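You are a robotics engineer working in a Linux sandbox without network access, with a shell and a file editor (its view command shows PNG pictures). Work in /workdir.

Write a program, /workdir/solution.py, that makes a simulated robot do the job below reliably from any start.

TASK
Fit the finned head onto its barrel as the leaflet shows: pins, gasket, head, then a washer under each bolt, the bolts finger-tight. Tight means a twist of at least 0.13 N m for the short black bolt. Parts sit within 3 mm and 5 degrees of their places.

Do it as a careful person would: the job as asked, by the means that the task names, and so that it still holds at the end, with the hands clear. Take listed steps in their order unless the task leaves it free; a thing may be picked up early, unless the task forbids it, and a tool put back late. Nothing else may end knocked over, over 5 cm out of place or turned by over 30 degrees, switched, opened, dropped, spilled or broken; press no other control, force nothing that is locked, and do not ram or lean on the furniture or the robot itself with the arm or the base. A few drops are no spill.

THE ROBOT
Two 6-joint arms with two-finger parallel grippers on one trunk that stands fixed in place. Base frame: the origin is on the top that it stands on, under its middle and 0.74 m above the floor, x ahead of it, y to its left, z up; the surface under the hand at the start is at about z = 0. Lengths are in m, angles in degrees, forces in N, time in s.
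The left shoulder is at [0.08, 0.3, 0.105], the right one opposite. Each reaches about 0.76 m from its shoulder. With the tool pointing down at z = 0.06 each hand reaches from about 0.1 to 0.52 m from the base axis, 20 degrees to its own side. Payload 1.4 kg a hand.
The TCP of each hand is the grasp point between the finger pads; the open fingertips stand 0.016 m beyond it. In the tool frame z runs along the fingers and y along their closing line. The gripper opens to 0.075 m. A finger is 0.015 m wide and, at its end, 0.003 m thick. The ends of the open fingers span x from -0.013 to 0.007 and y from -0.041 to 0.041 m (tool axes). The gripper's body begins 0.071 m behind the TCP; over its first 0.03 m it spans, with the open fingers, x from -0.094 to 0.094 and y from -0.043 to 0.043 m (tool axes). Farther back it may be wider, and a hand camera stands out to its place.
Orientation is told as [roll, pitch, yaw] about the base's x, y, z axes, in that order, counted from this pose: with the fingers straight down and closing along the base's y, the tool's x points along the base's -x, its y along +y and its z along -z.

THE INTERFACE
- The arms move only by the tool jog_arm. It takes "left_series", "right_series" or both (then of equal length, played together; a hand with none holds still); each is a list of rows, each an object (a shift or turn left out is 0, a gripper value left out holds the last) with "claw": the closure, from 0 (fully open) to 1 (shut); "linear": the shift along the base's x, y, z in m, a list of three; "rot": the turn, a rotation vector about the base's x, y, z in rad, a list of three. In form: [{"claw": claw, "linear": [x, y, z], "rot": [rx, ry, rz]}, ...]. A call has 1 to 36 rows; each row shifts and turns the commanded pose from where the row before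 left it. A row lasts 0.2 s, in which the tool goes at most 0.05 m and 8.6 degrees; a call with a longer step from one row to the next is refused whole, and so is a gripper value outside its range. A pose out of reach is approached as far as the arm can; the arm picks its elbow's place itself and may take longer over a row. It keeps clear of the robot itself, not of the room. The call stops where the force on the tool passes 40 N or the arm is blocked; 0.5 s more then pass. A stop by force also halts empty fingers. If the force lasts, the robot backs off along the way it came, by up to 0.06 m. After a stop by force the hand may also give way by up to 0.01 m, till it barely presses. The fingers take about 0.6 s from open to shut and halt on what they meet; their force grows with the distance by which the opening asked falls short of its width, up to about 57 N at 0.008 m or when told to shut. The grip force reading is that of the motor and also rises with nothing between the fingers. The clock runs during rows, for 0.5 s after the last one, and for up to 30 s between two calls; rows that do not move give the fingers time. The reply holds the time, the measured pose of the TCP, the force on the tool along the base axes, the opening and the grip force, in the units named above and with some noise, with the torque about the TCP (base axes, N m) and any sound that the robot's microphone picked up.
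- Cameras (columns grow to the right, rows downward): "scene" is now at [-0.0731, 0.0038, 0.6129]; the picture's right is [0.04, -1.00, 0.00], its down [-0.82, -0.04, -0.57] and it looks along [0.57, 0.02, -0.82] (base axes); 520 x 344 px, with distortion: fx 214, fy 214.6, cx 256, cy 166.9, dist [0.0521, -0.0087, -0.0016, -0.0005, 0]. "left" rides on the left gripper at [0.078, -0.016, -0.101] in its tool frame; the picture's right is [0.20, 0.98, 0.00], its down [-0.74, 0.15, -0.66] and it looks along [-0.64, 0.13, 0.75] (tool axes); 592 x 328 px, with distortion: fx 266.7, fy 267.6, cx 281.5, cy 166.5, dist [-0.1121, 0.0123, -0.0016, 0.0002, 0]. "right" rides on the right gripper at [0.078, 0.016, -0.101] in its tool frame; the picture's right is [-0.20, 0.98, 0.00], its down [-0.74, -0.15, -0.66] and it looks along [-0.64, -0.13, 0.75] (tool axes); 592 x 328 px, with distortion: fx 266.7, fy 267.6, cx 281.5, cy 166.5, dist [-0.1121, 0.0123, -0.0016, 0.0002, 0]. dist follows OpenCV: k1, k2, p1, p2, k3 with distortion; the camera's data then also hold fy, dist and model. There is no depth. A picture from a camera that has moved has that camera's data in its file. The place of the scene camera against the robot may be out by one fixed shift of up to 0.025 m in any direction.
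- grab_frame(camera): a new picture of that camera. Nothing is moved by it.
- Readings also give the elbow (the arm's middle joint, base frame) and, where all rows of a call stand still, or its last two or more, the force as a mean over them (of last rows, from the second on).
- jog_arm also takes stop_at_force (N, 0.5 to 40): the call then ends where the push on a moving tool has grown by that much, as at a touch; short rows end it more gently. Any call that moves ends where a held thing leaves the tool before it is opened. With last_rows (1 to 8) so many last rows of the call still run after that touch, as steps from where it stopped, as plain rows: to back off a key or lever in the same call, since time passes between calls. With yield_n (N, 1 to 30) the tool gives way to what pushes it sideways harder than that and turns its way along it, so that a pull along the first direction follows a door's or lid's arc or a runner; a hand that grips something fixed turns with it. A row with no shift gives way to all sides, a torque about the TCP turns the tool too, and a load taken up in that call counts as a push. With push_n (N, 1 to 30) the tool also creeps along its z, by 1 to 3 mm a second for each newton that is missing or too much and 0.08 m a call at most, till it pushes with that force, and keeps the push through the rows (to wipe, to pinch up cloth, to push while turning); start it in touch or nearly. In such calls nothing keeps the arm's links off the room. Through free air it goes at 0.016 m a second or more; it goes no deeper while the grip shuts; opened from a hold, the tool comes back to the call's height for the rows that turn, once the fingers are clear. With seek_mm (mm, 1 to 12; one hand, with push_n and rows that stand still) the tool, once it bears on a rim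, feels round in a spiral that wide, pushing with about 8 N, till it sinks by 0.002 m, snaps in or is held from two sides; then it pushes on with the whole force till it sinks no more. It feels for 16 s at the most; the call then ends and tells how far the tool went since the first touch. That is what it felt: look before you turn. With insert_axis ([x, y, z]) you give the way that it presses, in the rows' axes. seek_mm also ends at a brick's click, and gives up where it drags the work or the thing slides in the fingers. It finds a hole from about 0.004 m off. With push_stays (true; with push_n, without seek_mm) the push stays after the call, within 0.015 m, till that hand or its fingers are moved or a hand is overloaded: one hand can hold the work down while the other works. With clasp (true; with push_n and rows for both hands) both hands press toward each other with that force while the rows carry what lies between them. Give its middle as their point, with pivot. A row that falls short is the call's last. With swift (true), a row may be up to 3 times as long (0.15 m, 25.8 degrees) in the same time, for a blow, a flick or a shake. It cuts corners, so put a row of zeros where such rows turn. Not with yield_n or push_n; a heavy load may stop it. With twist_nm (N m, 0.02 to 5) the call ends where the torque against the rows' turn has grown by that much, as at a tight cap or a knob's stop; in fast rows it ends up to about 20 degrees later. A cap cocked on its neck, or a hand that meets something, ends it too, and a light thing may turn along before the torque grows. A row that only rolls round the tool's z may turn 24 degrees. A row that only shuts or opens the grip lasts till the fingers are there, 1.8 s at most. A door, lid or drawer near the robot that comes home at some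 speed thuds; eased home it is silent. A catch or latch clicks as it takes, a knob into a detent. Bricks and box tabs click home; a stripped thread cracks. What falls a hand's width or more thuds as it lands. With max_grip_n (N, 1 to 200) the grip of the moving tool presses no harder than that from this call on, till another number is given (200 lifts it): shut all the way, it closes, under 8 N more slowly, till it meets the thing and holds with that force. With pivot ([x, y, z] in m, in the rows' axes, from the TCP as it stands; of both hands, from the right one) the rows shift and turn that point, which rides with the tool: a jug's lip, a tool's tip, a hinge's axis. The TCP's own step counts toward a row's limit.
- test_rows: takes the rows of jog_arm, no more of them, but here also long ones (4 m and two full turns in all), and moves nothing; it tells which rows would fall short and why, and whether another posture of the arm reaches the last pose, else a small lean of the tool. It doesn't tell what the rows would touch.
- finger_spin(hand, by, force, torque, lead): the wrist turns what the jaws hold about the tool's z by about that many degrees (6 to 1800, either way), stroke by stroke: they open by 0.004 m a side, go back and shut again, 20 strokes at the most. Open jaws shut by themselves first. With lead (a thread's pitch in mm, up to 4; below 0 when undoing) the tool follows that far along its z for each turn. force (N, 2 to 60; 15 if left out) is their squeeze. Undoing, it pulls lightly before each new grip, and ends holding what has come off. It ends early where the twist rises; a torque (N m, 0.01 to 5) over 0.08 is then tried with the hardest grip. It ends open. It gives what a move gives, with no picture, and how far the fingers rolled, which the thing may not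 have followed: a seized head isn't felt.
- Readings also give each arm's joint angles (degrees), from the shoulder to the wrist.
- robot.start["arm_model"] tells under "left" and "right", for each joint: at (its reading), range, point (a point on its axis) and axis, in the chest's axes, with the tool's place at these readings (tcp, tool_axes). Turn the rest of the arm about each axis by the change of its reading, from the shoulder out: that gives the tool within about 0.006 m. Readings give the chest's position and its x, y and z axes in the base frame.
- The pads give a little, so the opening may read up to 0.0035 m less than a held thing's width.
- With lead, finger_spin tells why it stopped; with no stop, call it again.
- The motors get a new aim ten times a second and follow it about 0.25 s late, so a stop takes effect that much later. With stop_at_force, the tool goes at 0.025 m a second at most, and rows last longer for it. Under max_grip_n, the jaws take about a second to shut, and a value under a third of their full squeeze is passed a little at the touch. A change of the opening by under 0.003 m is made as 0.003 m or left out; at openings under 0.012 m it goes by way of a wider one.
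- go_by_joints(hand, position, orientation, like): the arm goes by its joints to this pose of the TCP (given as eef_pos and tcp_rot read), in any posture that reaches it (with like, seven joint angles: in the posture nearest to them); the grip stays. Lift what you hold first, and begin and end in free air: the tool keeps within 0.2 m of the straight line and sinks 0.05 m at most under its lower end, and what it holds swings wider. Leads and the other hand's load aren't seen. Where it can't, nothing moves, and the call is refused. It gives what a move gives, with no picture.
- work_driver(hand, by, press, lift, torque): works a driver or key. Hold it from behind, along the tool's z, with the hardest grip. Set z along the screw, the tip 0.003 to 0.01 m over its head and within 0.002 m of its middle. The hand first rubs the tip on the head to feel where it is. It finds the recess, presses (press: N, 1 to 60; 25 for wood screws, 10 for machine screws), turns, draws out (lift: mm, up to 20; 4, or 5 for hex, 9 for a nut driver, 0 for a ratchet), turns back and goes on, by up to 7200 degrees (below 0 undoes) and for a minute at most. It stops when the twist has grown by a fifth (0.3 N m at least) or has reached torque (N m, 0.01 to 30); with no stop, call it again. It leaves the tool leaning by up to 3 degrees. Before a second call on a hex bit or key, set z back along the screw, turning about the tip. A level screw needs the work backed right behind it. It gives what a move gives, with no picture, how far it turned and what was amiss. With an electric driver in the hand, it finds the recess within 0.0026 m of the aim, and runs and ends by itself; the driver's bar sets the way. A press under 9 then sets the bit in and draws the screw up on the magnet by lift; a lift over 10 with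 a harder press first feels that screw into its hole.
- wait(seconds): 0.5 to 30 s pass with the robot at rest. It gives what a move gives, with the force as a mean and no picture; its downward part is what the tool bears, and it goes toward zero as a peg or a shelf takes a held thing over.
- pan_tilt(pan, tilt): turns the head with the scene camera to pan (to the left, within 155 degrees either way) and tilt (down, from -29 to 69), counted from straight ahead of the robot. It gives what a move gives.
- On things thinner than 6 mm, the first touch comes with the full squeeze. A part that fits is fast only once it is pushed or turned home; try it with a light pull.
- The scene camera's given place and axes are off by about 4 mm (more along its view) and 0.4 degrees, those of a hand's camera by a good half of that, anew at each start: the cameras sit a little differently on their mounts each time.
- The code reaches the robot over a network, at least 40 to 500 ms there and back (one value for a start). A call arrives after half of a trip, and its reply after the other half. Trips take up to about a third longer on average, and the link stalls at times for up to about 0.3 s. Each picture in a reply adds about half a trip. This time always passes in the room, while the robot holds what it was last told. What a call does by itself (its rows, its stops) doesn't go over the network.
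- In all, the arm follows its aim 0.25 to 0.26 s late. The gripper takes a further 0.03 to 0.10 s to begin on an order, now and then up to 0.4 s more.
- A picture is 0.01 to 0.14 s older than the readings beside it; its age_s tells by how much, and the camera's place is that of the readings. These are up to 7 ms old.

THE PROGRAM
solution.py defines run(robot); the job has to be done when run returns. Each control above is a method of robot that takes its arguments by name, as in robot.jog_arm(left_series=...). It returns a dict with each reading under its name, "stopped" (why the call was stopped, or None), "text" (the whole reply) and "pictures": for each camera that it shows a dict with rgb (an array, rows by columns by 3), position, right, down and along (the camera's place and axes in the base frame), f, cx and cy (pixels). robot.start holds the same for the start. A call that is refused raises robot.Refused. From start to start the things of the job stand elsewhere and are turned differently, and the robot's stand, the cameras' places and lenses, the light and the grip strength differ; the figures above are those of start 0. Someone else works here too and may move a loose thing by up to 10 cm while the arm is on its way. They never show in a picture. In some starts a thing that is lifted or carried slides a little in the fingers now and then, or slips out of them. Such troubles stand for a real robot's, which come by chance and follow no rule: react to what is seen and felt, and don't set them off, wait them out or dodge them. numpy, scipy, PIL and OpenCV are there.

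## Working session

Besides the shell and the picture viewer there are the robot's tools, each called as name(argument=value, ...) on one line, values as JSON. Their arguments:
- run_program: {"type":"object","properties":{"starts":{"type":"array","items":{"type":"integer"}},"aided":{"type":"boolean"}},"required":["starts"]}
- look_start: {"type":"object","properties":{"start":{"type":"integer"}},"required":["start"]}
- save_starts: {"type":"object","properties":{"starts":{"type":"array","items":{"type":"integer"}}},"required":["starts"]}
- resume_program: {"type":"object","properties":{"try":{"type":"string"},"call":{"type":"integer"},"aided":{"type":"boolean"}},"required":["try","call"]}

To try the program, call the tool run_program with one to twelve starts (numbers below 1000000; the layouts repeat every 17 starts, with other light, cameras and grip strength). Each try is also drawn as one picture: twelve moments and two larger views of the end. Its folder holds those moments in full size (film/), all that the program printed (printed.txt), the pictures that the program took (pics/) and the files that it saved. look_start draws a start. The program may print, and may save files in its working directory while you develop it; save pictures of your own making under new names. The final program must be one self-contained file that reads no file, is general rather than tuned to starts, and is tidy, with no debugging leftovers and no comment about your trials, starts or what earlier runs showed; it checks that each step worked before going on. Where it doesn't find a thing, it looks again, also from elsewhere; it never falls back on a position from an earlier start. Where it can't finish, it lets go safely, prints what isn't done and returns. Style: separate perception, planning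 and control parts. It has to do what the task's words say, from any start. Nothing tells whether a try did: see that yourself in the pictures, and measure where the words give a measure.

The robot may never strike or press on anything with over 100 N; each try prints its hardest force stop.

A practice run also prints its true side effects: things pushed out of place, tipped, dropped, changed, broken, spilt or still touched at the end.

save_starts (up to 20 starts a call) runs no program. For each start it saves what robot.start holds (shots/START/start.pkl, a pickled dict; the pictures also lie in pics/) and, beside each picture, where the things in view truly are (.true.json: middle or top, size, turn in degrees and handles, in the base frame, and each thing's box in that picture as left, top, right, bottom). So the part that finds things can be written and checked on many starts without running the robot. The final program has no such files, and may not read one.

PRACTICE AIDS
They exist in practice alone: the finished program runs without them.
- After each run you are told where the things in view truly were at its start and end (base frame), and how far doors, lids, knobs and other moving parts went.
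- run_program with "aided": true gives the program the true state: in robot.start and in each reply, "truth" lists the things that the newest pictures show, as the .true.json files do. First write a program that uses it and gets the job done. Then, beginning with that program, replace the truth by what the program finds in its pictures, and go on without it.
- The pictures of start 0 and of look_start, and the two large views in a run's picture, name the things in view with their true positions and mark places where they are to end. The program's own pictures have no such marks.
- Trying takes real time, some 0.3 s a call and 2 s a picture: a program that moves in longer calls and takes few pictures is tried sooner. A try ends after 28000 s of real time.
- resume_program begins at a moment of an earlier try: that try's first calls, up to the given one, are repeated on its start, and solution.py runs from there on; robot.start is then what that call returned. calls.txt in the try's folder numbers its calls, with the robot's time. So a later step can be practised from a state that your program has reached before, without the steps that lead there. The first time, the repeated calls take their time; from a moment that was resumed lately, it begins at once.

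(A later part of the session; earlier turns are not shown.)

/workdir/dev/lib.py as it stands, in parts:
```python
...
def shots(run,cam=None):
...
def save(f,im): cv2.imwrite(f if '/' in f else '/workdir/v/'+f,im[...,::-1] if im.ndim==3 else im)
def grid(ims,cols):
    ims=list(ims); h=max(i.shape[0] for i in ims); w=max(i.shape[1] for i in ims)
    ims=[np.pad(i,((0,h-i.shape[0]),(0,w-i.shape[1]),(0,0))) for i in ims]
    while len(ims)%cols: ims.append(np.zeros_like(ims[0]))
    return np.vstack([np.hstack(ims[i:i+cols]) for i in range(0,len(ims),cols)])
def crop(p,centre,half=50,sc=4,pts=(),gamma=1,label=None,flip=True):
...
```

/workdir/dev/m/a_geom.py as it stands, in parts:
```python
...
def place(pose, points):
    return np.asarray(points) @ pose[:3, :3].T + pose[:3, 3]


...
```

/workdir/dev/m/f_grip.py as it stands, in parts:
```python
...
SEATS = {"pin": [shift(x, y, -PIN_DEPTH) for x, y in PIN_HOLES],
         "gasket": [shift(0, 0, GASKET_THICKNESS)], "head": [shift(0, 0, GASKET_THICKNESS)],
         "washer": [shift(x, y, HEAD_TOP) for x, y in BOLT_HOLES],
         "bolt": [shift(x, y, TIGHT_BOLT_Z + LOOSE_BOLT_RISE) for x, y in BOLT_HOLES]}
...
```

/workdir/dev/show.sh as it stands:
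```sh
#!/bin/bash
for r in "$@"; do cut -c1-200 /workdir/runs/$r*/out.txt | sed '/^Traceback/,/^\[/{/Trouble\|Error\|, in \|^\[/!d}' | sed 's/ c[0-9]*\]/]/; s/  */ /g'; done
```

```bash
cd /workdir/dev; ./show.sh 035 | cut -c1-150 | head -150
```

```text
[293 0s] ===== 7 washer 3
[293 0s] PLAN washer right cost 0.8 at [ 380.81 -296.27 17.9 ] tilt 16 -> 16
[295 516s] look washer trust 1.11 [ 0.34 -0.16 0.01] {vs true [ 0.5 -1.3 -0.4] tilt 0}
[297 519s] look washer trust 1.28 [-0.03 -0.03 0.12] {vs true [ 0.5 -1.3 -0.3] tilt 0}
[300 525s] at grip [-0.26 -0.11 -0.31 0.17 0.38 -0.4 ] F [-1.2 -0.4 0.6]
[301 527s] gripped 0.0217
[305 541s] measure washer score 0.85 shown 0.65 [ 0.11 -0.12 0.12 -0.24 -0.11 0. ] {vs true [ 0.1 -1.5 0.9] tilt 1}
[310 548s] measure washer score 0.88 shown 0.67 [ 0.09 -0.06 0.19 -0.32 -0.13 0. ] {vs true [-0.3 -1.4 1.7] tilt 2}
[310 548s] miss [-0.95 0.78 -0.24 0.31 0.53 -3.35] {vs true [-0.3 -1.4 1.7] tilt 2}
[313 552s] measure washer score 0.90 shown 0.67 [ 0.11 -0.1 0.17 -0.41 -0.1 0. ] {vs true [-0.3 -1.8 0.9] tilt 2}
[313 552s] miss [ 0.02 0.19 -0.38 0.19 0.29 -2. ] {vs true [-0.3 -1.8 0.9] tilt 2}
[317 557s] inspect washer score 0.86 shown 1.00 [ 0.87 0.82 0.01 0.05 -0.03 -0. ] {vs true [ 0.6 -0.8 0. ] tilt 0}
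[318 559s] CHECKPOINT s8 call 318
[318 559s] ===== 8 bolt 0
[318 559s] PLAN bolt right cost 0.4 at [ 451.07 -165.09 36.71] tilt 25 -> 25
[320 564s] look bolt trust 0.72 [-0.28 -0.02 0.16] {vs true [ 0.1 -0.9 -0.4] tilt 0}
[322 567s] look bolt trust 0.86 [ 0.24 0.04 -0.08] {vs true [ 0.4 -0.9 -0.5] tilt 0}
[327 576s] at grip [-0.01 0.18 -1.01 -0.33 0.18 -0.05] F [ 0.3 -0.4 -0.2]
[328 578s] gripped 0.018
[331 586s] register 1 209 score 0.72 [ 0.08 4.12 -6.05 0.17 -0.08 -0.21]
[331 586s] watcher merit 2.88 sight [ 0.28 -0.14 -0.17]
[334 592s] measure bolt score 0.72 shown 0.70 [ 0.53 0.03 1.16 0.25 -0.35 0.01] {vs true [-0.3 -1.2 0.5] tilt 1}
[347 610s] measure bolt score 0.78 shown 0.69 [ 1.04 -0.17 0.83 0.05 -0.66 0.01] {vs true [ 0.6 -1.3 0.9] tilt 0}
[347 610s] miss [-1.57 -0.79 1.64 0.27 -0.41 2.01] {vs true [ 0.6 -1.3 0.9] tilt 0}
[359 626s] measure bolt score 0.67 shown 0.71 [ 0.91 -0.18 0.62 -0.1 -0.89 0. ] {vs true [ 0.3 -1.5 0.6] tilt 1}
[359 626s] miss [-0.36 0.31 -0.08 0.14 -0.25 2.07] {vs true [ 0.3 -1.5 0.6] tilt 1}
[360 629s] lowered to 31.7 F [-0.3 0.1 1.8] [0.73 0.02] 0.0178
[363 632s] measure bolt score 0.68 shown 0.70 [ 0.96 -0.05 0.81 0.15 -0.82 0.01] {vs true [ 0.4 -1. 0.9] tilt 1}
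[368 638s] measure bolt score 0.75 shown 0.73 [ 1.27 -0.17 0.33 -0.01 -1.06 0.01] {vs true [-0.1 -1.1 0.6] tilt 1}
[368 638s] miss [ 0.13 -0.3 -0.07 -0.31 -0.42 2.48] {vs true [-0.1 -1.1 0.6] tilt 1}
[369 641s] lowered to 23.9 F [-1.1 -1.9 -1.7] [-0.14 -0.12] 0.0178
[375 649s] inspect bolt score 0.67 shown 1.00 [ 0.4 -0.13 -1.06 0.12 0.11 0. ] {vs true [ 0.1 -0.8 -0.6] tilt 0}
[376 651s] CHECKPOINT s9 call 376
[376 651s] ===== 9 bolt 1
[376 651s] PLAN bolt right cost 0.7 at [ 451.73 -114.63 36.31] tilt 35 -> 35
[378 656s] look bolt trust 0.81 [-0.18 -0.32 0.25] {vs true [ 0.9 -0.8 -0.7] tilt 0}
[380 659s] look bolt trust 0.77 [ 0. 0.34 -0.09] {vs true [ 0.9 -0.4 -0.8] tilt 0}
[385 668s] at grip [ 0.08 -0.37 1.41 -0.38 0.12 -0.59] F [-0.2 0. -0.8]
[386 670s] gripped 0.0181
[389 676s] watcher merit 2.99 sight [ 0.22 -0.18 -0.14]
[392 681s] measure bolt score 0.83 shown 0.85 [ 1.29 -0.17 -0.2 0.05 -0.44 0.01] {vs true [ 0.9 -0.5 0.3] tilt 1}
[404 698s] measure bolt score 0.77 shown 0.85 [ 1.39 -0.22 -0.27 0.05 -0.51 0.01] {vs true [ 0.6 -0.3 0.1] tilt 0}
[404 698s] miss [-0.97 0.06 -0.58 -0.1 -0.31 0.29] {vs true [ 0.6 -0.3 0.1] tilt 0}
[409 703s] measure bolt score 0.75 shown 0.85 [ 1.41 -0.22 -0.29 0.07 -0.5 0.01] {vs true [ 1.2 -0.5 0.2] tilt 0}
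[409 703s] miss [-0.38 0.21 -0.73 -0.25 -0.58 0.65] {vs true [ 1.2 -0.5 0.2] tilt 0}
[410 706s] lowered to 25.3 F [ 0.1 -0.6 -0.3] [0.71 0.18] 0.0181
[416 715s] inspect bolt score 0.68 shown 1.00 [ 0.47 -0.2 -1.01 0.07 0.12 0. ] {vs true [ 0.8 -0.6 -0.5] tilt 0}
[417 717s] CHECKPOINT s10 call 417
[417 717s] ===== 10 bolt 2
[417 717s] PLAN bolt right cost 2.7 detour at [ 433.4 -309.69 16.61] tilt -8 -> -7
[419 726s] look bolt trust 0.89 [ 0.22 -0.55 -0.15] {vs true [ 1. -2.1 0.2] tilt 83}
[421 729s] look bolt trust 0.93 [ 0.21 0.01 -0.41] {vs true [ 1.2 -2.1 -0.2] tilt 83}
[428 742s] at grip [ 0.8 -0.18 -0.06 0.05 -0.03 -0.26] F [1.1 0.2 0.1]
[429 743s] gripped 0.0191
[438 764s] PLAN bolt right cost 0.9 at [ 324.19 -165.69 16.12] tilt -38 -> 44
[441 774s] look bolt trust 1.06 [ 1.12 0.68 -0.29] {vs true [-0.3 -0.8 -0.4] tilt 83}
[443 778s] look bolt trust 1.20 [ 0.06 -0.08 0.21] {vs true [-0.3 -0.9 -0.2] tilt 83}
[448 787s] at grip [-0.05 -1.09 0.83 0.05 0.24 0.27] F [ 0. 1.5 -0.2]
[449 789s] gripped 0.0159
[452 795s] register 1 206 score 0.83 [-2.55 -1.6 -0.7 0.21 -0.03 -0.06]
[452 795s] watcher merit 2.92 sight [ 0.19 -0.19 -0.1 ]
[456 805s] measure bolt score 0.81 shown 0.82 [-1.73 0.23 -0.38 0.39 0.5 0. ] {vs true [0.3 0.1 2. ] tilt 1}
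[462 813s] measure bolt score 0.84 shown 0.78 [-0.53 -0. -0.44 0.21 0.1 0. ] {vs true [ 0.6 -0.5 1. ] tilt 0}
[462 813s] miss [-0.17 -0.17 0.46 0.1 0. 0.04] {vs true [ 0.6 -0.5 1. ] tilt 0}
[463 816s] lowered to 24.4 F [-0.9 -1.4 -0.7] [0.78 0.83] 0.0159
[469 825s] inspect bolt score 0.66 shown 1.00 [-0.24 -0.43 0.28 -0.01 -0. 0. ] {vs true [ 0.2 -0.8 0.8] tilt 0}
[470 827s] CHECKPOINT s11 call 470
[470 827s] ===== 11 bolt 3
[470 827s] PLAN bolt right cost 3.2 detour at [ 548.2 -210.84 8.13] tilt 26 -> 28
[472 836s] register 3 38 score 0.51 [-0.47 -0.47 0.19 0.03 0.04 0.02]
[472 836s] look bolt trust 0.87 [-0.23 -0.26 0.08] {vs true [ 0.3 -0.9 -0.1] tilt 83}
[474 840s] register 3 39 score 0.44 [-0.76 -0.33 1.28 0.04 0.04 -0.15]
[474 840s] look bolt trust 0.80 [-0.76 0.01 0.78] {vs true [-0.4 -0.9 0.7] tilt 83}
[477 846s] at grip [-0.14 -0.84 -0.33 0.26 0.25 0.66] F [-1. -0.5 -0.7]
[478 848s] gripped 0.0159
[488 870s] PLAN bolt right cost 1.0 at [ 312.26 -156.51 16.12] tilt -22 -> 60
[490 875s] look bolt trust 0.97 [ 0.45 1. -0.34] {vs true [ 0.1 -1.3 -0.5] tilt 83}
[492 878s] look bolt trust 1.12 [ 0.02 -0.01 -0.08] {vs true [ 0.1 -1.3 -0.6] tilt 83}
[497 887s] at grip [ 0.26 -0.15 0.25 -0.22 -0.14 0.44] F [-0.4 -0.8 -0.1]
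[498 889s] gripped 0.0159
[501 896s] register 1 207 score 0.62 [ 0.64 0.23 -6.18 0.85 0.47 0.18]
[501 896s] watcher merit 3.11 sight [ 0.23 -0.14 -0.14]
[505 907s] measure bolt score 0.78 shown 0.85 [-0.89 -0.6 0.41 -0.43 0.55 0.01] {vs true [0.4 0.2 0.7] tilt 2}
[511 915s] measure bolt score 0.75 shown 0.83 [-0.74 -0.62 0.42 -0.45 0.2 0.01] {vs true [ 0.8 -0.2 0.6] tilt 1}
[511 915s] miss [ 0.53 0.03 -0.06 0.02 -0.31 -0.3 ] {vs true [ 0.8 -0.2 0.6] tilt 1}
[512 918s] lowered to 26.5 F [ 0. -0.5 -0.3] [-0.36 0.51] 0.0159
[518 926s] inspect bolt score 0.44 shown 0.88 [ 0.67 0.61 -0.43 0.14 -0.22 -0. ] {vs true [ 0.3 -0.1 0.1] tilt 0}
trying again, because the bolt isn't on its seat
[518 926s] PLAN bolt left cost 0.5 at [282.89 88.43 130.87] tilt 25 -> 25
[521 936s] look bolt trust 0.27 [ 1.1 -0.54 0.11] {vs true [ 1.3 0. 12.7] tilt 0}
[546 1010s] register 3 126 score 0.63 [-0.17 1.3 1.87 -0.24 0.01 -0.28]
[615 1191s] register 3 81 score 0.63 [-0.43 -1.15 0.15 0.06 0.08 -0.07]
[615 1191s] register 3 51 score 0.64 [ 0.46 -1.59 1.22 0.45 -0.32 -0.1 ]
trying again, because a bolt is nowhere to be found
[696 1414s] register 3 68 score 0.64 [-1.07 0.38 0.8 0.36 0.1 0.16]
[713 1455s] register 3 78 score 0.64 [-0.28 -1.14 0.11 0.05 0.09 -0.03]
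[713 1455s] register 3 52 score 0.58 [ 0.03 -2.13 0.24 0.16 -0.03 -0.35]
trying again, because a bolt is nowhere to be found
[740 1532s] register 3 127 score 0.66 [ 0.07 1.03 1.63 -0.37 -0.02 -0.49]
[776 1637s] register 3 59 score 0.67 [ 3.73 0.09 -1.19 0.36 -0.04 0.35]
[794 1685s] register 3 67 score 0.61 [-0.21 0.1 0.15 0.08 0.03 0.09]
[811 1727s] register 3 76 score 0.63 [-0.26 -1.22 0.12 0.07 0.08 -0.06]
trying again, because a bolt is nowhere to be found
[874 1915s] register 3 59 score 0.67 [ 4.22 0.19 -1.42 0.4 -0.09 0.31]
[892 1963s] register 3 67 score 0.65 [-1.19 0.06 0.93 0.34 0.1 0.11]
[909 2004s] register 3 74 score 0.63 [-0.29 -1.43 0.07 0.06 0.11 -0.08]
[909 2004s] register 3 51 score 0.91 [-0.82 -2.76 -0.87 -0.03 -0.03 0.07]
trying again, because a bolt is nowhere to be found
[972 2190s] register 3 59 score 0.63 [ 3.81 -0.04 -1.23 0.38 -0.07 0.31]
[1007 2280s] register 3 74 score 0.63 [-0.17 -1.24 0.18 0.07 0.09 -0.1 ]
[1007 2280s] register 3 52 score 0.74 [-1.01 -3.05 -2.22 0.3 0.32 -0.33]
trying again, because a bolt is nowhere to be found
 File "solution.py", line 2463, in dev_run
 File "solution.py", line 2495, in body
 File "solution.py", line 2488, in dev_steps
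 File "solution.py", line 2340, in install
 raise Trouble(f"a {name} could not be fitted")
<run_path>.Trouble: a bolt could not be fitted
[1007 2280s] end; real 1911 s
```

```bash
cd /workdir/dev; rm -f ../v/a.png; cat > t1.py <<'E'
from lib import *
S=[p for p in shots('035') if p.n in (374,375,415,416,468,469,517,518)]
ims=[]
for p in S:
    B=[t for t in p.x['things'] if t[0]=='barrel'][0][1]
    k={374:0,375:0,415:1,416:1,468:2,469:2,517:3,518:3}[p.n]
    goal=B@SEATS['bolt'][k]
    ims.append(crop(p,place(goal,Z*.05),40,4,gamma=.6))
save('a.png',grid(ims,4))
E
python3 t1.py; sed -n 128,254p m/d_vision.py
```

```text
def carried(pose, outline):
    return np.c_[place(pose, outline[:, :3]), outline[:, 3:6] @ pose[:3, :3].T, outline[:, 6]]


def edge_pixels(picture, local, outline):
    """Pixels and normals of an outline that has the given pose in the camera's frame."""
    pixels = picture.project(place(local, outline[:, :3]))
    along = unit(picture.project(place(local, outline[:, :3] + 1e-4 * outline[:, 3:6])) - pixels)
    return pixels, np.c_[along[:, 1], -along[:, 0]]


def nearest_edges(picture, local, outline, reach):
    """For each sample the edge nearest to it in the picture: pixel, normal and weight."""
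    pixels, normals = edge_pixels(picture, local, outline)
    steps = np.arange(-reach - 1, reach + 1.01, 0.5)
    profile = picture.sample(pixels[:, None] + steps[None, :, None] * normals[:, None])
    change = profile[:, 2:] - profile[:, :-2]
    strength = np.where(outline[:, 6:] * change.sum(2) < 0, 0, norm(change, axis=2) / 1.73)
    steps, middle = steps[2:-2], strength[:, 1:-1]
    peak = (middle >= strength[:, 2:]) & (middle >= strength[:, :-2])
    merit = np.where(peak, middle * np.exp(-0.5 * (steps / (0.7 * reach)) ** 2), 0)
    rows, best = np.arange(len(outline)), merit.argmax(1)
    a, b, c = (strength[rows, best + k] for k in range(3))
    offset = steps[best] + 0.25 * (a - c) / np.minimum(a - 2 * b + c, -1e-6)
    shown = picture.shows(pixels)
    weight = np.where(shown & (merit.max(1) > 2.5), np.minimum(b / 12, 1), 0)
    return pixels + offset[:, None] * normals, normals, weight, shown


class Fit:
    """A pose fitted to edges, the share of the visible outline that agrees, and its sharpness."""

    def __init__(self, pose, agree, shown, information):
        self.pose, self.information = pose, information
        self.score, self.shown = agree.sum() / (shown.sum() + 5), shown.mean()
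        self.support = agree.sum() / (shown.sum() + 30)


def track(pictures, pose, shape, leeway, reaches=(6, 5, 4, 3, 2, 2), centre=None, pivot=(0, 0, 0)):
    """Draws a shape onto the edges in the pictures, within a leeway along its own axes and about a pivot.

    A shape is a function that gives the outline seen from a point in the thing's own frame.
    """
    centre = pose if centre is None else centre
    stiff = adjoint(inv(shift(*pivot))) / leeway[:, None]
    firmness = stiff.T @ stiff
    for reach in reaches:
        found = []
        for picture in pictures:
            outline = shape(place(inv(pose), picture.pose[:3, 3]))
            found.append((picture, outline[:, :3], *nearest_edges(picture, inv(picture.pose) @ pose, outline, reach)))
        weight = np.concatenate([f[4] for f in found])
        for _ in range(2):
            misses, slopes = zip(*[edge_misses(f[0], pose, *f[1:4]) for f in found])
            misses, slopes = np.concatenate(misses), np.vstack(slopes)
            weighted = slopes.T * (weight / (1 + (misses / (0.25 * reach)) ** 2))
            step = -np.linalg.solve(weighted @ slopes + firmness,
                                    weighted @ misses + firmness @ untwist(inv(centre) @ pose))
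            pose = pose @ twist(step)
    shown = np.concatenate([f[5] for f in found])
    agree = (weight > 0) & (np.abs(misses + slopes @ step) < 0.8)
    return Fit(pose, agree, shown, weighted @ slopes)


def edge_misses(picture, pose, points, targets, normals):
    """Distances in pixels from the edges, and how they change with a twist of the pose."""
    local = inv(picture.pose) @ pose
    seen = place(local, points)
    pixels = picture.project(seen)
    pull = np.stack([((picture.project(seen + 1e-6 * axis) - pixels) * normals).sum(1) * 1e6
                     for axis in local[:3, :3].T], 1)
    return ((pixels - targets) * normals).sum(1), np.c_[pull, np.cross(points, pull)]


def edge_directions(picture):
    """Eight maps of how surely an edge of each direction passes near a pixel."""
    if not hasattr(picture, "directions"):
        image = cv2.GaussianBlur(picture.smooth, (0, 0), 0.7)
        gx, gy = cv2.Sobel(image, cv2.CV_32F, 1, 0) / 8, cv2.Sobel(image, cv2.CV_32F, 0, 1) / 8
        a, b = (gx * gx - gy * gy).mean(2), (2 * gx * gy).mean(2)
        maps = [np.maximum((a * np.cos(k * np.pi / 4) + b * np.sin(k * np.pi / 4)) / (np.hypot(a, b) + 9), 0) ** 2
                for k in range(8)]
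        picture.directions = np.array([cv2.GaussianBlur(cv2.dilate(m, np.ones((3, 3))), (0, 0), 1.2) for m in maps],
                                      np.float32)
    return np.where(picture.hidden, np.float32(0.3), picture.directions)


def search(picture, poses, shape, reach):
    """Slides each pose's outline over the picture; gives the best places, best first."""
    border, half = 60, reach // 2
    maps = np.pad(edge_directions(picture), ((0, 0),) + ((2 * half + border,) * 2,) * 2,
                  constant_values=0.3)[:, ::2, ::2]
    found = []
    for pose in poses:
        local = inv(picture.pose) @ pose
        outline = shape(inv(local)[:3, 3])
        pixels, normals = edge_pixels(picture, local, outline)
        bins = np.rint(np.arctan2(normals[:, 1], normals[:, 0]) / (np.pi / 8)).astype(int) % 8
        corners = np.rint((pixels + border) / 2).astype(int)
        inside = ((corners >= 0) & (corners < np.array(maps.shape[:0:-1]) - 2 * half - 1)).all(1)
        votes = np.full((2 * half + 1,) * 2, 0.3 * (~inside).sum(), np.float32)
        for k, (j, i) in zip(bins[inside], corners[inside]):
            votes += maps[k, i:i + 2 * half + 1, j:j + 2 * half + 1]
        i, j = np.unravel_index(votes.argmax(), votes.shape)
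        middle = pixels.mean(0)
        rays = picture.local_rays([middle, middle + 2 * np.array([j - half, i - half])])
        found.append((votes.max() / len(outline), picture.pose @ twist(np.r_[0, 0, 0, aligning(*rays)]) @ local))
    return [pose for _, pose in sorted(found, key=lambda f: -f[0])]


def locate(picture, poses, shape, reach=48, tries=4):
    """Finds a large part that lies near one of these poses, free in all six directions."""
    eye, guesses = picture.pose[:3, 3], []
    for pose, roll, scale in itertools.product(poses, (-4, 0, 4), (-0.08, 0, 0.08)):
        sight = pose[:3, 3] - eye
        guesses.append(shift(*sight * scale) @ turned_about(pose, eye, unit(sight) * roll * DEG))
    fits = [track([picture], pose, shape, spread(10, 3)) for pose in search(picture, guesses, shape, reach)[:tries]]
    return max(fits, key=lambda fit: fit.score * min(fit.shown, 0.6))


def locate_level(picture, poses, shape, reach, leeway, tries=4):
    """Finds a large part that lies level, at the height of these poses and near one of them."""
    fits = []
    for pose in search(picture, poses, shape, reach)[:tries]:
        level = upright(*picture.on_level(picture.pixels(pose[:3, 3]), poses[0][2, 3])[0], yaw_of(pose))
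        fits.append(track([picture], level, shape, leeway, (4, 3, 3, 2, 2)))
    return max(fits, key=lambda fit: fit.score * min(fit.shown, 0.8))
```

View /workdir/v/a.png

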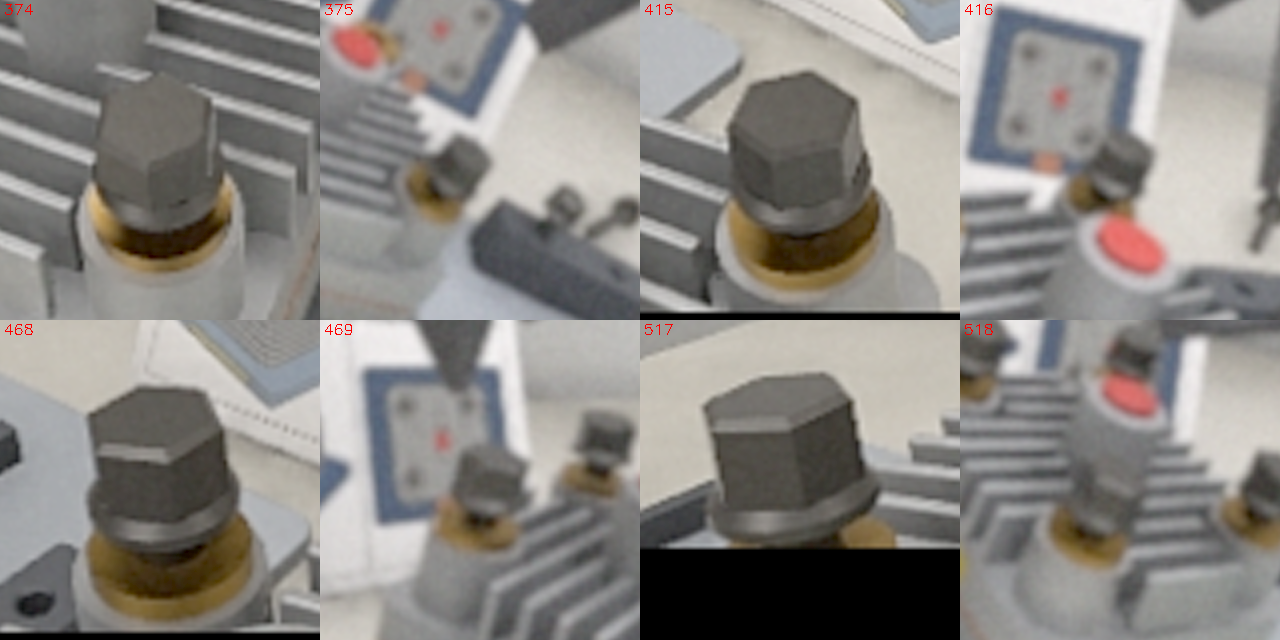

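```bash
cd /workdir/dev; cat m/e_small.py; cat m/e_calib.py | sed -n 1,117p
```

```text
# ---------------------------------------------------------------- perception: finding the small parts

def ring(z, radius, count):
    return arc(0, 0, z, radius, count)[:, :3]


def column(low, high, count, y=0.0):
    return np.linspace((0, y, low), (0, y, high), count)


# Points inside a part, and points just beside it, in its own frame. A part that lies has its x down.
CORES = {"pin": column(0.001, 0.023, 5), "washer": ring(0.003, 0.0083, 8),
         "bolt": np.vstack([column(0.004, 0.054, 8), column(0.048, 0.054, 2, 0.0055), column(0.048, 0.054, 2, -0.0055)])}
HALOS = {"pin": np.vstack([column(0.002, 0.022, 2, y) for y in (-0.013, 0.013)]),
         "washer": np.vstack([ring(0.003, 0.016, 6), ring(0.004, 0.001, 2)]),
         "bolt": np.vstack([column(0.004, 0.036, 4, y) for y in (-0.0085, 0.0085)] + [column(-0.006, 0.064, 2)])}
# A rod's silhouette: places along it and beside it, and for its ends how far their rims bulge.
PROFILES = {"pin": np.array([(s, r, 0) for s in (4, 10, 15, 21) for r in (-5, 5)] + [(0, 0, -5), (24, 0, 5)] * 2) * MM,
            "bolt": np.array([(s, r, 0) for s in (4, 13, 24, 36) for r in (-4.7, 4.7)] + [(0, 0, -4), (58, 0, 8)] * 2
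                             + [(s, r, 0) for s in (49, 55) for r in (-8.5, 8.5)] + [(45, -8, -6), (45, 8, -6)]) * MM}
# Along a part that lies: places, the radius at each, and where its weight acts.
KEELS = {"pin": (np.linspace(0.003, 0.021, 4), np.full(4, 0.005), 0.012),
         "bolt": (np.r_[np.linspace(0.002, 0.041, 8), 0.0457, 0.055], np.r_[np.full(8, 0.0047), 0.0103, 0.0083], 0.036)}
RACK_HOLES = {"pin": ("gasket board", [(0.07, -0.025), (0.07, 0.02)]),
              "bolt": ("bolt board", [(x, 0.075) for x in (-0.075, -0.025, 0.025, 0.075)])}


def cue(picture, name):
    """How much each pixel looks like a part: brass by its colour, black by its darkness, steel by its glint."""
    rgb = picture.smooth + 8
    r, g, b = np.moveaxis(rgb, -1, 0)
    if name == "washer":
        return np.clip((np.log(r / b) - 0.33) / 0.25, 0, 1) * np.clip((g / r - 0.52) / 0.1, 0, 1)
    if name == "bolt":
        light = np.log(rgb.max(2))
        return np.clip((np.percentile(light[~picture.hidden], 65) - light - 0.3) / 0.4, 0, 1) * (g < 1.2 * r)
    light = np.log(rgb.min(2))
    around = np.sort([np.roll(light, step, (0, 1)) for step in np.rint(ring(0, 11, 16)[:, :2]).astype(int)], 0)[-4]
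    return cv2.GaussianBlur(cv2.dilate(np.clip((light - around - 0.05) / 0.12, 0, 1), np.ones((5, 5))), (0, 0), 1.5)


def heights(blocks, points):
    """The height of the top of whatever is at these places."""
    tops = np.zeros(points.shape[:-1])
    for block in blocks:
        inside = (np.abs(place(block.inverse, points * (1, 1, 0) + block.pose[2, 3] * Z))[..., :2] < block.half[:2]).all(-1)
        tops = np.maximum(tops, inside * (block.pose[2, 3] + block.half[2]))
    return tops


def standing(blocks, spots):
    poses = np.tile(np.eye(4), (len(spots), 1, 1))
    poses[:, :2, 3], poses[:, 2, 3] = spots[:, :2], heights(blocks, spots)
    return poses


def lying(name, blocks, spots, yaws):
    """Poses in which a rod rests with its weight over these spots and its axis along these yaws."""
    places, radii, middle = KEELS[name]
    ways = np.c_[np.cos(yaws * DEG), np.sin(yaws * DEG), 0 * yaws]
    floor = heights(blocks, spots[:, None] + ways[:, None] * (places - middle)[:, None]) + radii
    pitches = np.arange(-24, 24.1, 1.5) * DEG
    rests = (floor[:, None] - np.sin(pitches)[:, None] * (places - middle)).max(2)
    pitch = pitches[rests.argmin(1)][:, None]
    axes, across = ways * np.cos(pitch) + Z * np.sin(pitch), np.cross(Z, ways)
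    poses = np.tile(np.eye(4), (len(spots), 1, 1))
    poses[:, :3] = np.stack([np.cross(across, axes), across, axes,
                             np.c_[spots[:, :2], rests.min(1)] - axes * middle], -1)
    return poses


def lies(pose):
    return abs(pose[2, 2]) < 0.7


def overlap(part, other):
    core = place(part.pose, CORES[part.name])
    return min(block.distance(core).min() for block in other.blocks()) < 0.001


def leeway_of(pose, level=6.0, height=1.0):
    return spread((height, level, level), (8, 2 * height, 0.01)) if lies(pose) else spread((level, level, height), (1, 1, 0.01))


class PartFinder:
    """Finds small parts of one kind in several pictures at once."""
    MASKED_ABOVE = {"pin": 0.03, "washer": 0.021, "bolt": 0.0085}
    RACK_BONUS = {"pin": 0.0, "bolt": 0.3}

    def __init__(self, name, pictures, bench):
        self.name, self.pictures, self.bench = name, pictures, bench
        self.ground = [block for thing in bench.all(*LANDMARKS) for block in thing.blocks()]
        self.solids = [block for block in bench.blocks(bench.all(name)) if block.corners()[:, 2].max() > 0.0085]
        masked = [c for c in (block.corners() for block in self.solids) if c[:, 2].max() > self.MASKED_ABOVE[name]]
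        self.cues = [np.where(p.hidden | p.cover(masked, 1), np.nan, cue(p, name)).astype(np.float32) for p in pictures]

    @staticmethod
    def look_up(picture, image, points, *layer):
        """A map's values at points; not a number where the picture doesn't tell."""
        u, v = np.moveaxis(np.rint(picture.pixels(points)).astype(int), -1, 0)
        inside = (u >= 0) & (u < picture.width) & (v >= 0) & (v < picture.height)
        near = norm(points - picture.pose[:3, 3], axis=-1) < 0.45
        return np.where(inside & near, image[(*layer, v * inside, u * inside)], np.nan)

    def read(self, points):
        return np.array([self.look_up(picture, cues, points) for picture, cues in zip(self.pictures, self.cues)])

    def edge_votes(self, poses):
        """How well the pictures' edges run along the silhouettes of rods at these poses."""
        origins, axes, votes = poses[:, None, :3, 3], poses[:, None, :3, 2], []
        places, sides, bulges = PROFILES[self.name].T[..., None]
        for picture, cues in zip(self.pictures, self.cues):
            view = unit(picture.pose[:3, 3] - origins)
            across = unit(np.cross(axes, view))
            along = np.cross(view, across)
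            points = origins + axes * places + across * sides + along * bulges * np.abs((axes * view).sum(2, keepdims=True))
            du, dv = np.moveaxis(picture.pixels(origins + along * MM) - picture.pixels(origins), -1, 0)
            bins = (np.rint(np.arctan2(dv, du) * 8 / np.pi).astype(int) + 4 * (bulges[:, 0] == 0)) % 8
            votes.append(self.look_up(picture, edge_directions(picture) + 0 * cues, points, bins))
        return self.agreed(np.array(votes)).mean(1)

    @staticmethod
    def agreed(values):
        return np.nansum(values, 0) / (np.isfinite(values).sum(0) + 0.4)

    def merit(self, poses):
        """How much more the insides of parts at these poses look like a part than their surroundings."""
        core, halo = (np.einsum("nij,mj->nmi", poses[:, :3, :3], p) + poses[:, None, :3, 3]
                      for p in (CORES[self.name], HALOS[self.name]))
        inside = self.read(core)
        if self.name == "pin":
            top = core[..., 2] > core[..., 2].max(1, keepdims=True) - 0.004
            inside = np.fmax.reduce(np.where(top, inside, np.nan), axis=2, keepdims=True)
        return self.agreed(inside).mean(1) - 0.7 * self.agreed(self.read(halo)).mean(1)

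    def guesses(self, middle, radius):
        steps = np.arange(-radius, radius, 0.003 if radius > 0.03 else 0.002)
        spots = box_corners(middle[0] + steps, middle[1] + steps, [0])
        spots = spots[within_reach(spots) | (radius < 0.03)]
        spots[:, 2] = heights(self.ground, spots)
        ups = {"pin": (0.009, PIN_LENGTH), "washer": (0.003,), "bolt": (0.007, 0.014)}[self.name]
        cues = np.max([self.agreed(self.read(spots + Z * up)) for up in ups], 0)
        spots = spots[np.argsort(-cues)[:np.clip((cues > 0.1).sum(), 400, 2500)]]
        if self.name == "washer":
            rims = (spots[:, None] + ring(0, 0.0083, 6)).reshape(-1, 3)
            return standing(self.ground, np.unique(np.rint(rims * (500, 500, 0)), axis=0) / 500)
        yaws = np.arange(0, 360, 10.0) if self.name == "bolt" else np.arange(0, 180, 20.0)
        poses = lying(self.name, self.ground, np.repeat(spots, len(yaws), 0), np.tile(yaws, len(spots)))
        return np.concatenate([poses, standing(self.ground, spots)]) if self.name == "pin" else poses

    def in_rack(self):
        board, holes = RACK_HOLES.get(self.name, (None, []))
        return [shift(*place(self.bench[board].pose, (x, y, BOARD_Z))) for x, y in holes]

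    def shape(self, pose):
        blocks = [block for block in self.solids if block.distance(pose[:3, 3]) < 0.2]

        def outline(eye):
            edges = SHAPES[self.name](eye)
            shown = in_sight(place(pose, eye), place(pose, edges[:, :3]), blocks)
            return edges[shown] if shown.any() else edges[:1]
        return outline

    def fit(self, pose, bonus=0.0):
        """A part fitted from a guess; its trust tells how well its edges and its looks agree with the pictures."""
        point = Thing(self.name, pose).middle
        pictures = [p for p in self.pictures if norm(point - p.pose[:3, 3]) < 0.4 and p.shows(p.pixels(point))]
        fit = track(pictures or self.pictures, pose, self.shape(pose), leeway_of(pose, 4), (4, 3, 2, 2))
        part = Thing(self.name, fit.pose)
        part.trust = fit.support + 0.4 * self.merit(fit.pose[None])[0] + bonus
        return part

    def find(self, middle, radius, tries=40):
        """The parts round a place, the surest first."""
        poses = self.guesses(middle, radius)
        merits = self.merit(poses)
        parts = [self.fit(pose, self.RACK_BONUS[self.name]) for pose in self.in_rack()
                 if norm((pose[:3, 3] - middle)[:2]) < 1.4 * radius]
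        if self.name in PROFILES:
            likely = np.argsort(-merits)[:20000]
            poses, merits = poses[likely], 0.4 * merits[likely] + self.edge_votes(poses[likely])
        middles = poses[:, :3, 3] + poses[:, :3, 2] * BODIES[self.name][-1][3] / 2
        for _ in range(tries):
            best = merits.argmax()
            parts.append(self.fit(poses[best]))
            apart = norm((middles - middles[best])[:, :2], axis=1)
            alike = poses[:, :3, 2] @ poses[best, :3, 2] > 0.92
            merits -= (apart < 0.005) * alike + 0.04 * (apart < 0.02)
        found = []
        for part in sorted(parts, key=lambda part: -part.trust):
            if not any(overlap(part, other) for other in found):
                found.append(part)
        return found


# ---------------------------------------------------------------- perception: calibration

CORNERS = box_corners((-0.05, 0.05), (-0.05, 0.05), [0])


class Calibration:
    """Fits the flaws of both arms and the places of large, level things to all sightings at once."""
    FREE = [0, 1, 2, 5]

    def __init__(self, arms):
        self.arms = arms
        self.sightings, self.landmarks, self.mount_fits = [], [], []
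        self.covariance = np.diag(np.tile(FLAW_SPREAD, len(arms)) ** 2)

    def see_fingers(self, kin, picture, width):
        """Finds how the camera sits on the hand from the outline of its fingers."""
        pose, hidden = picture.pose, picture.hidden
        picture.pose, picture.hidden = np.eye(4), np.zeros_like(hidden)
        outline = finger_outline(width)
        fit = track([picture], inv(kin.mount), lambda eye: outline, spread(3, 0.12), (12, 10, 8, 6, 4, 3, 2, 2),
                    inv(kin.nominal_mount))
        picture.pose, picture.hidden = pose, hidden
        if fit.score > 0.6:
            self.mount_fits.append((kin, untwist(inv(fit.pose @ kin.nominal_mount))))
            self.adjust()
        return fit.score > 0.6

    def count(self, kin=None, thing=None):
        return sum(kin in (None, s[0]) and thing in (None, s[2]) for s in self.sightings)

    def add(self, picture, thing, fit):
        """Takes in a sighting. One that doesn't agree with the earlier ones means that the thing has been moved."""
        noise = inv(fit.information + np.eye(6)) * 0.5 + np.diag(spread(0.35, 0.08) ** 2)
        sighting = [picture.kin, picture.q, thing, inv(picture.pose) @ fit.pose, np.linalg.cholesky(inv(noise)).T]
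        if thing in self.landmarks:
            rows, misses = self.equations(*sighting)
            surprise = misses @ np.linalg.solve(rows @ self.covariance @ rows.T + np.eye(6), misses)
            if surprise > 80 and np.abs(place(fit.pose, CORNERS) - place(thing.pose, CORNERS)).max() > 0.006:
                self.forget(thing)
                thing.pose = thing.first_pose = upright(*fit.pose[:2, 3], thing.pose[2, 3], yaw_of(fit.pose))
        self.sightings.append(sighting)
        self.adjust()
        picture.pose = picture.kin.true(picture.q) @ picture.kin.mount

    def forget(self, thing):
        """Leaves the sightings of a thing that has moved to a copy of it."""
        old = copy.copy(thing)
        self.landmarks = [old if t is thing else t for t in self.landmarks]
        for sighting in self.sightings:
            sighting[2] = old if sighting[2] is thing else sighting[2]

    def turn_round(self, thing):
        half = turn(2, 180)
        thing.pose, thing.first_pose = thing.pose @ half, thing.first_pose @ half
        thing.front_evidence *= -1
        for sighting in self.sightings:
            if sighting[2] is thing:
                sighting[3:] = sighting[3] @ half, sighting[4] @ adjoint(half)
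        self.adjust(1)

    def columns(self, kin):
        first = self.arms.index(kin) * len(FLAWS)
        return slice(first, first + len(FLAWS))

    @staticmethod
    def sensitivity(kin, q, pose):
        """The camera's pose, and how each flaw moves what it sees of a thing, in that thing's frame."""
        frames = kin.true_links(q)
        frames[-1] = frames[-1] @ kin.mount
        local = inv(pose)
        adjoints = np.array([adjoint(local @ f) for f in frames])
        return frames[-1], -adjoints[FLAW_LINK, :, FLAW_AXIS].T

    def equations(self, kin, q, thing, seen, whiten):
        flaw_count = len(self.arms) * len(FLAWS)
        rows = np.zeros((6, flaw_count + 4 * len(self.landmarks)))
        camera, rows[:, self.columns(kin)] = self.sensitivity(kin, q, thing.pose)
        rows[self.FREE, flaw_count + 4 * self.landmarks.index(thing) + np.arange(4)] = 1
        return whiten @ rows, whiten @ untwist(inv(camera @ seen) @ thing.pose)

    def adjust(self, rounds=2):
        landmarks = self.landmarks = list(dict.fromkeys(s[2] for s in self.sightings))
        flaw_count = len(self.arms) * len(FLAWS)
        for _ in range(rounds):
            leeway = np.concatenate([FLAW_SPREAD] * len(self.arms) + [m.leeway for m in landmarks])
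            drift = np.concatenate([kin.flaws - FLAW_MEAN for kin in self.arms]
                                   + [untwist(inv(m.first_pose) @ m.pose)[self.FREE] for m in landmarks])
            normal, slope = np.diag(leeway ** -2), drift * leeway ** -2
            for kin in self.arms:
                fits = [v for k, v in self.mount_fits if k is kin]
                if fits:
                    index = np.arange(len(leeway))[self.columns(kin)][FLAW_LINK == 6]
                    firmness = spread(0.25, 0.1) ** -2
                    normal[index, index] += firmness
                    slope[index] += firmness * (kin.flaws[FLAW_LINK == 6] - np.median(fits, 0))
            for sighting in self.sightings:
                rows, misses = self.equations(*sighting)
                weight = 1 / np.sqrt(1 + misses @ misses / 16)
                normal += weight * rows.T @ rows
                slope += weight * rows.T @ misses
            self.covariance = inv(normal)
            step = -self.covariance @ slope
            for kin in self.arms:
                kin.set_flaws(kin.flaws + step[self.columns(kin)])
            for landmark, (x, y, z, yaw) in zip(landmarks, step[flaw_count:].reshape(-1, 4)):
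                landmark.pose = landmark.pose @ upright(x, y, z, yaw / DEG)

    def gain(self, kin, q, landmark):
        """How much a look at a landmark from these joints would teach."""
        rows = self.sensitivity(kin, q, landmark.pose)[1] / spread(0.6, 0.2)[:, None]
        columns = self.columns(kin)
        known = [self.sensitivity(kin, s[1], s[2].pose)[1] for s in self.sightings if s[0] is kin and s[2] is landmark]
        if known:
            rows[self.FREE] -= (np.mean(known, 0) / spread(0.6, 0.2)[:, None])[self.FREE]
        return np.linalg.slogdet(np.eye(6) + rows @ self.covariance[columns, columns] @ rows.T)[1]
```

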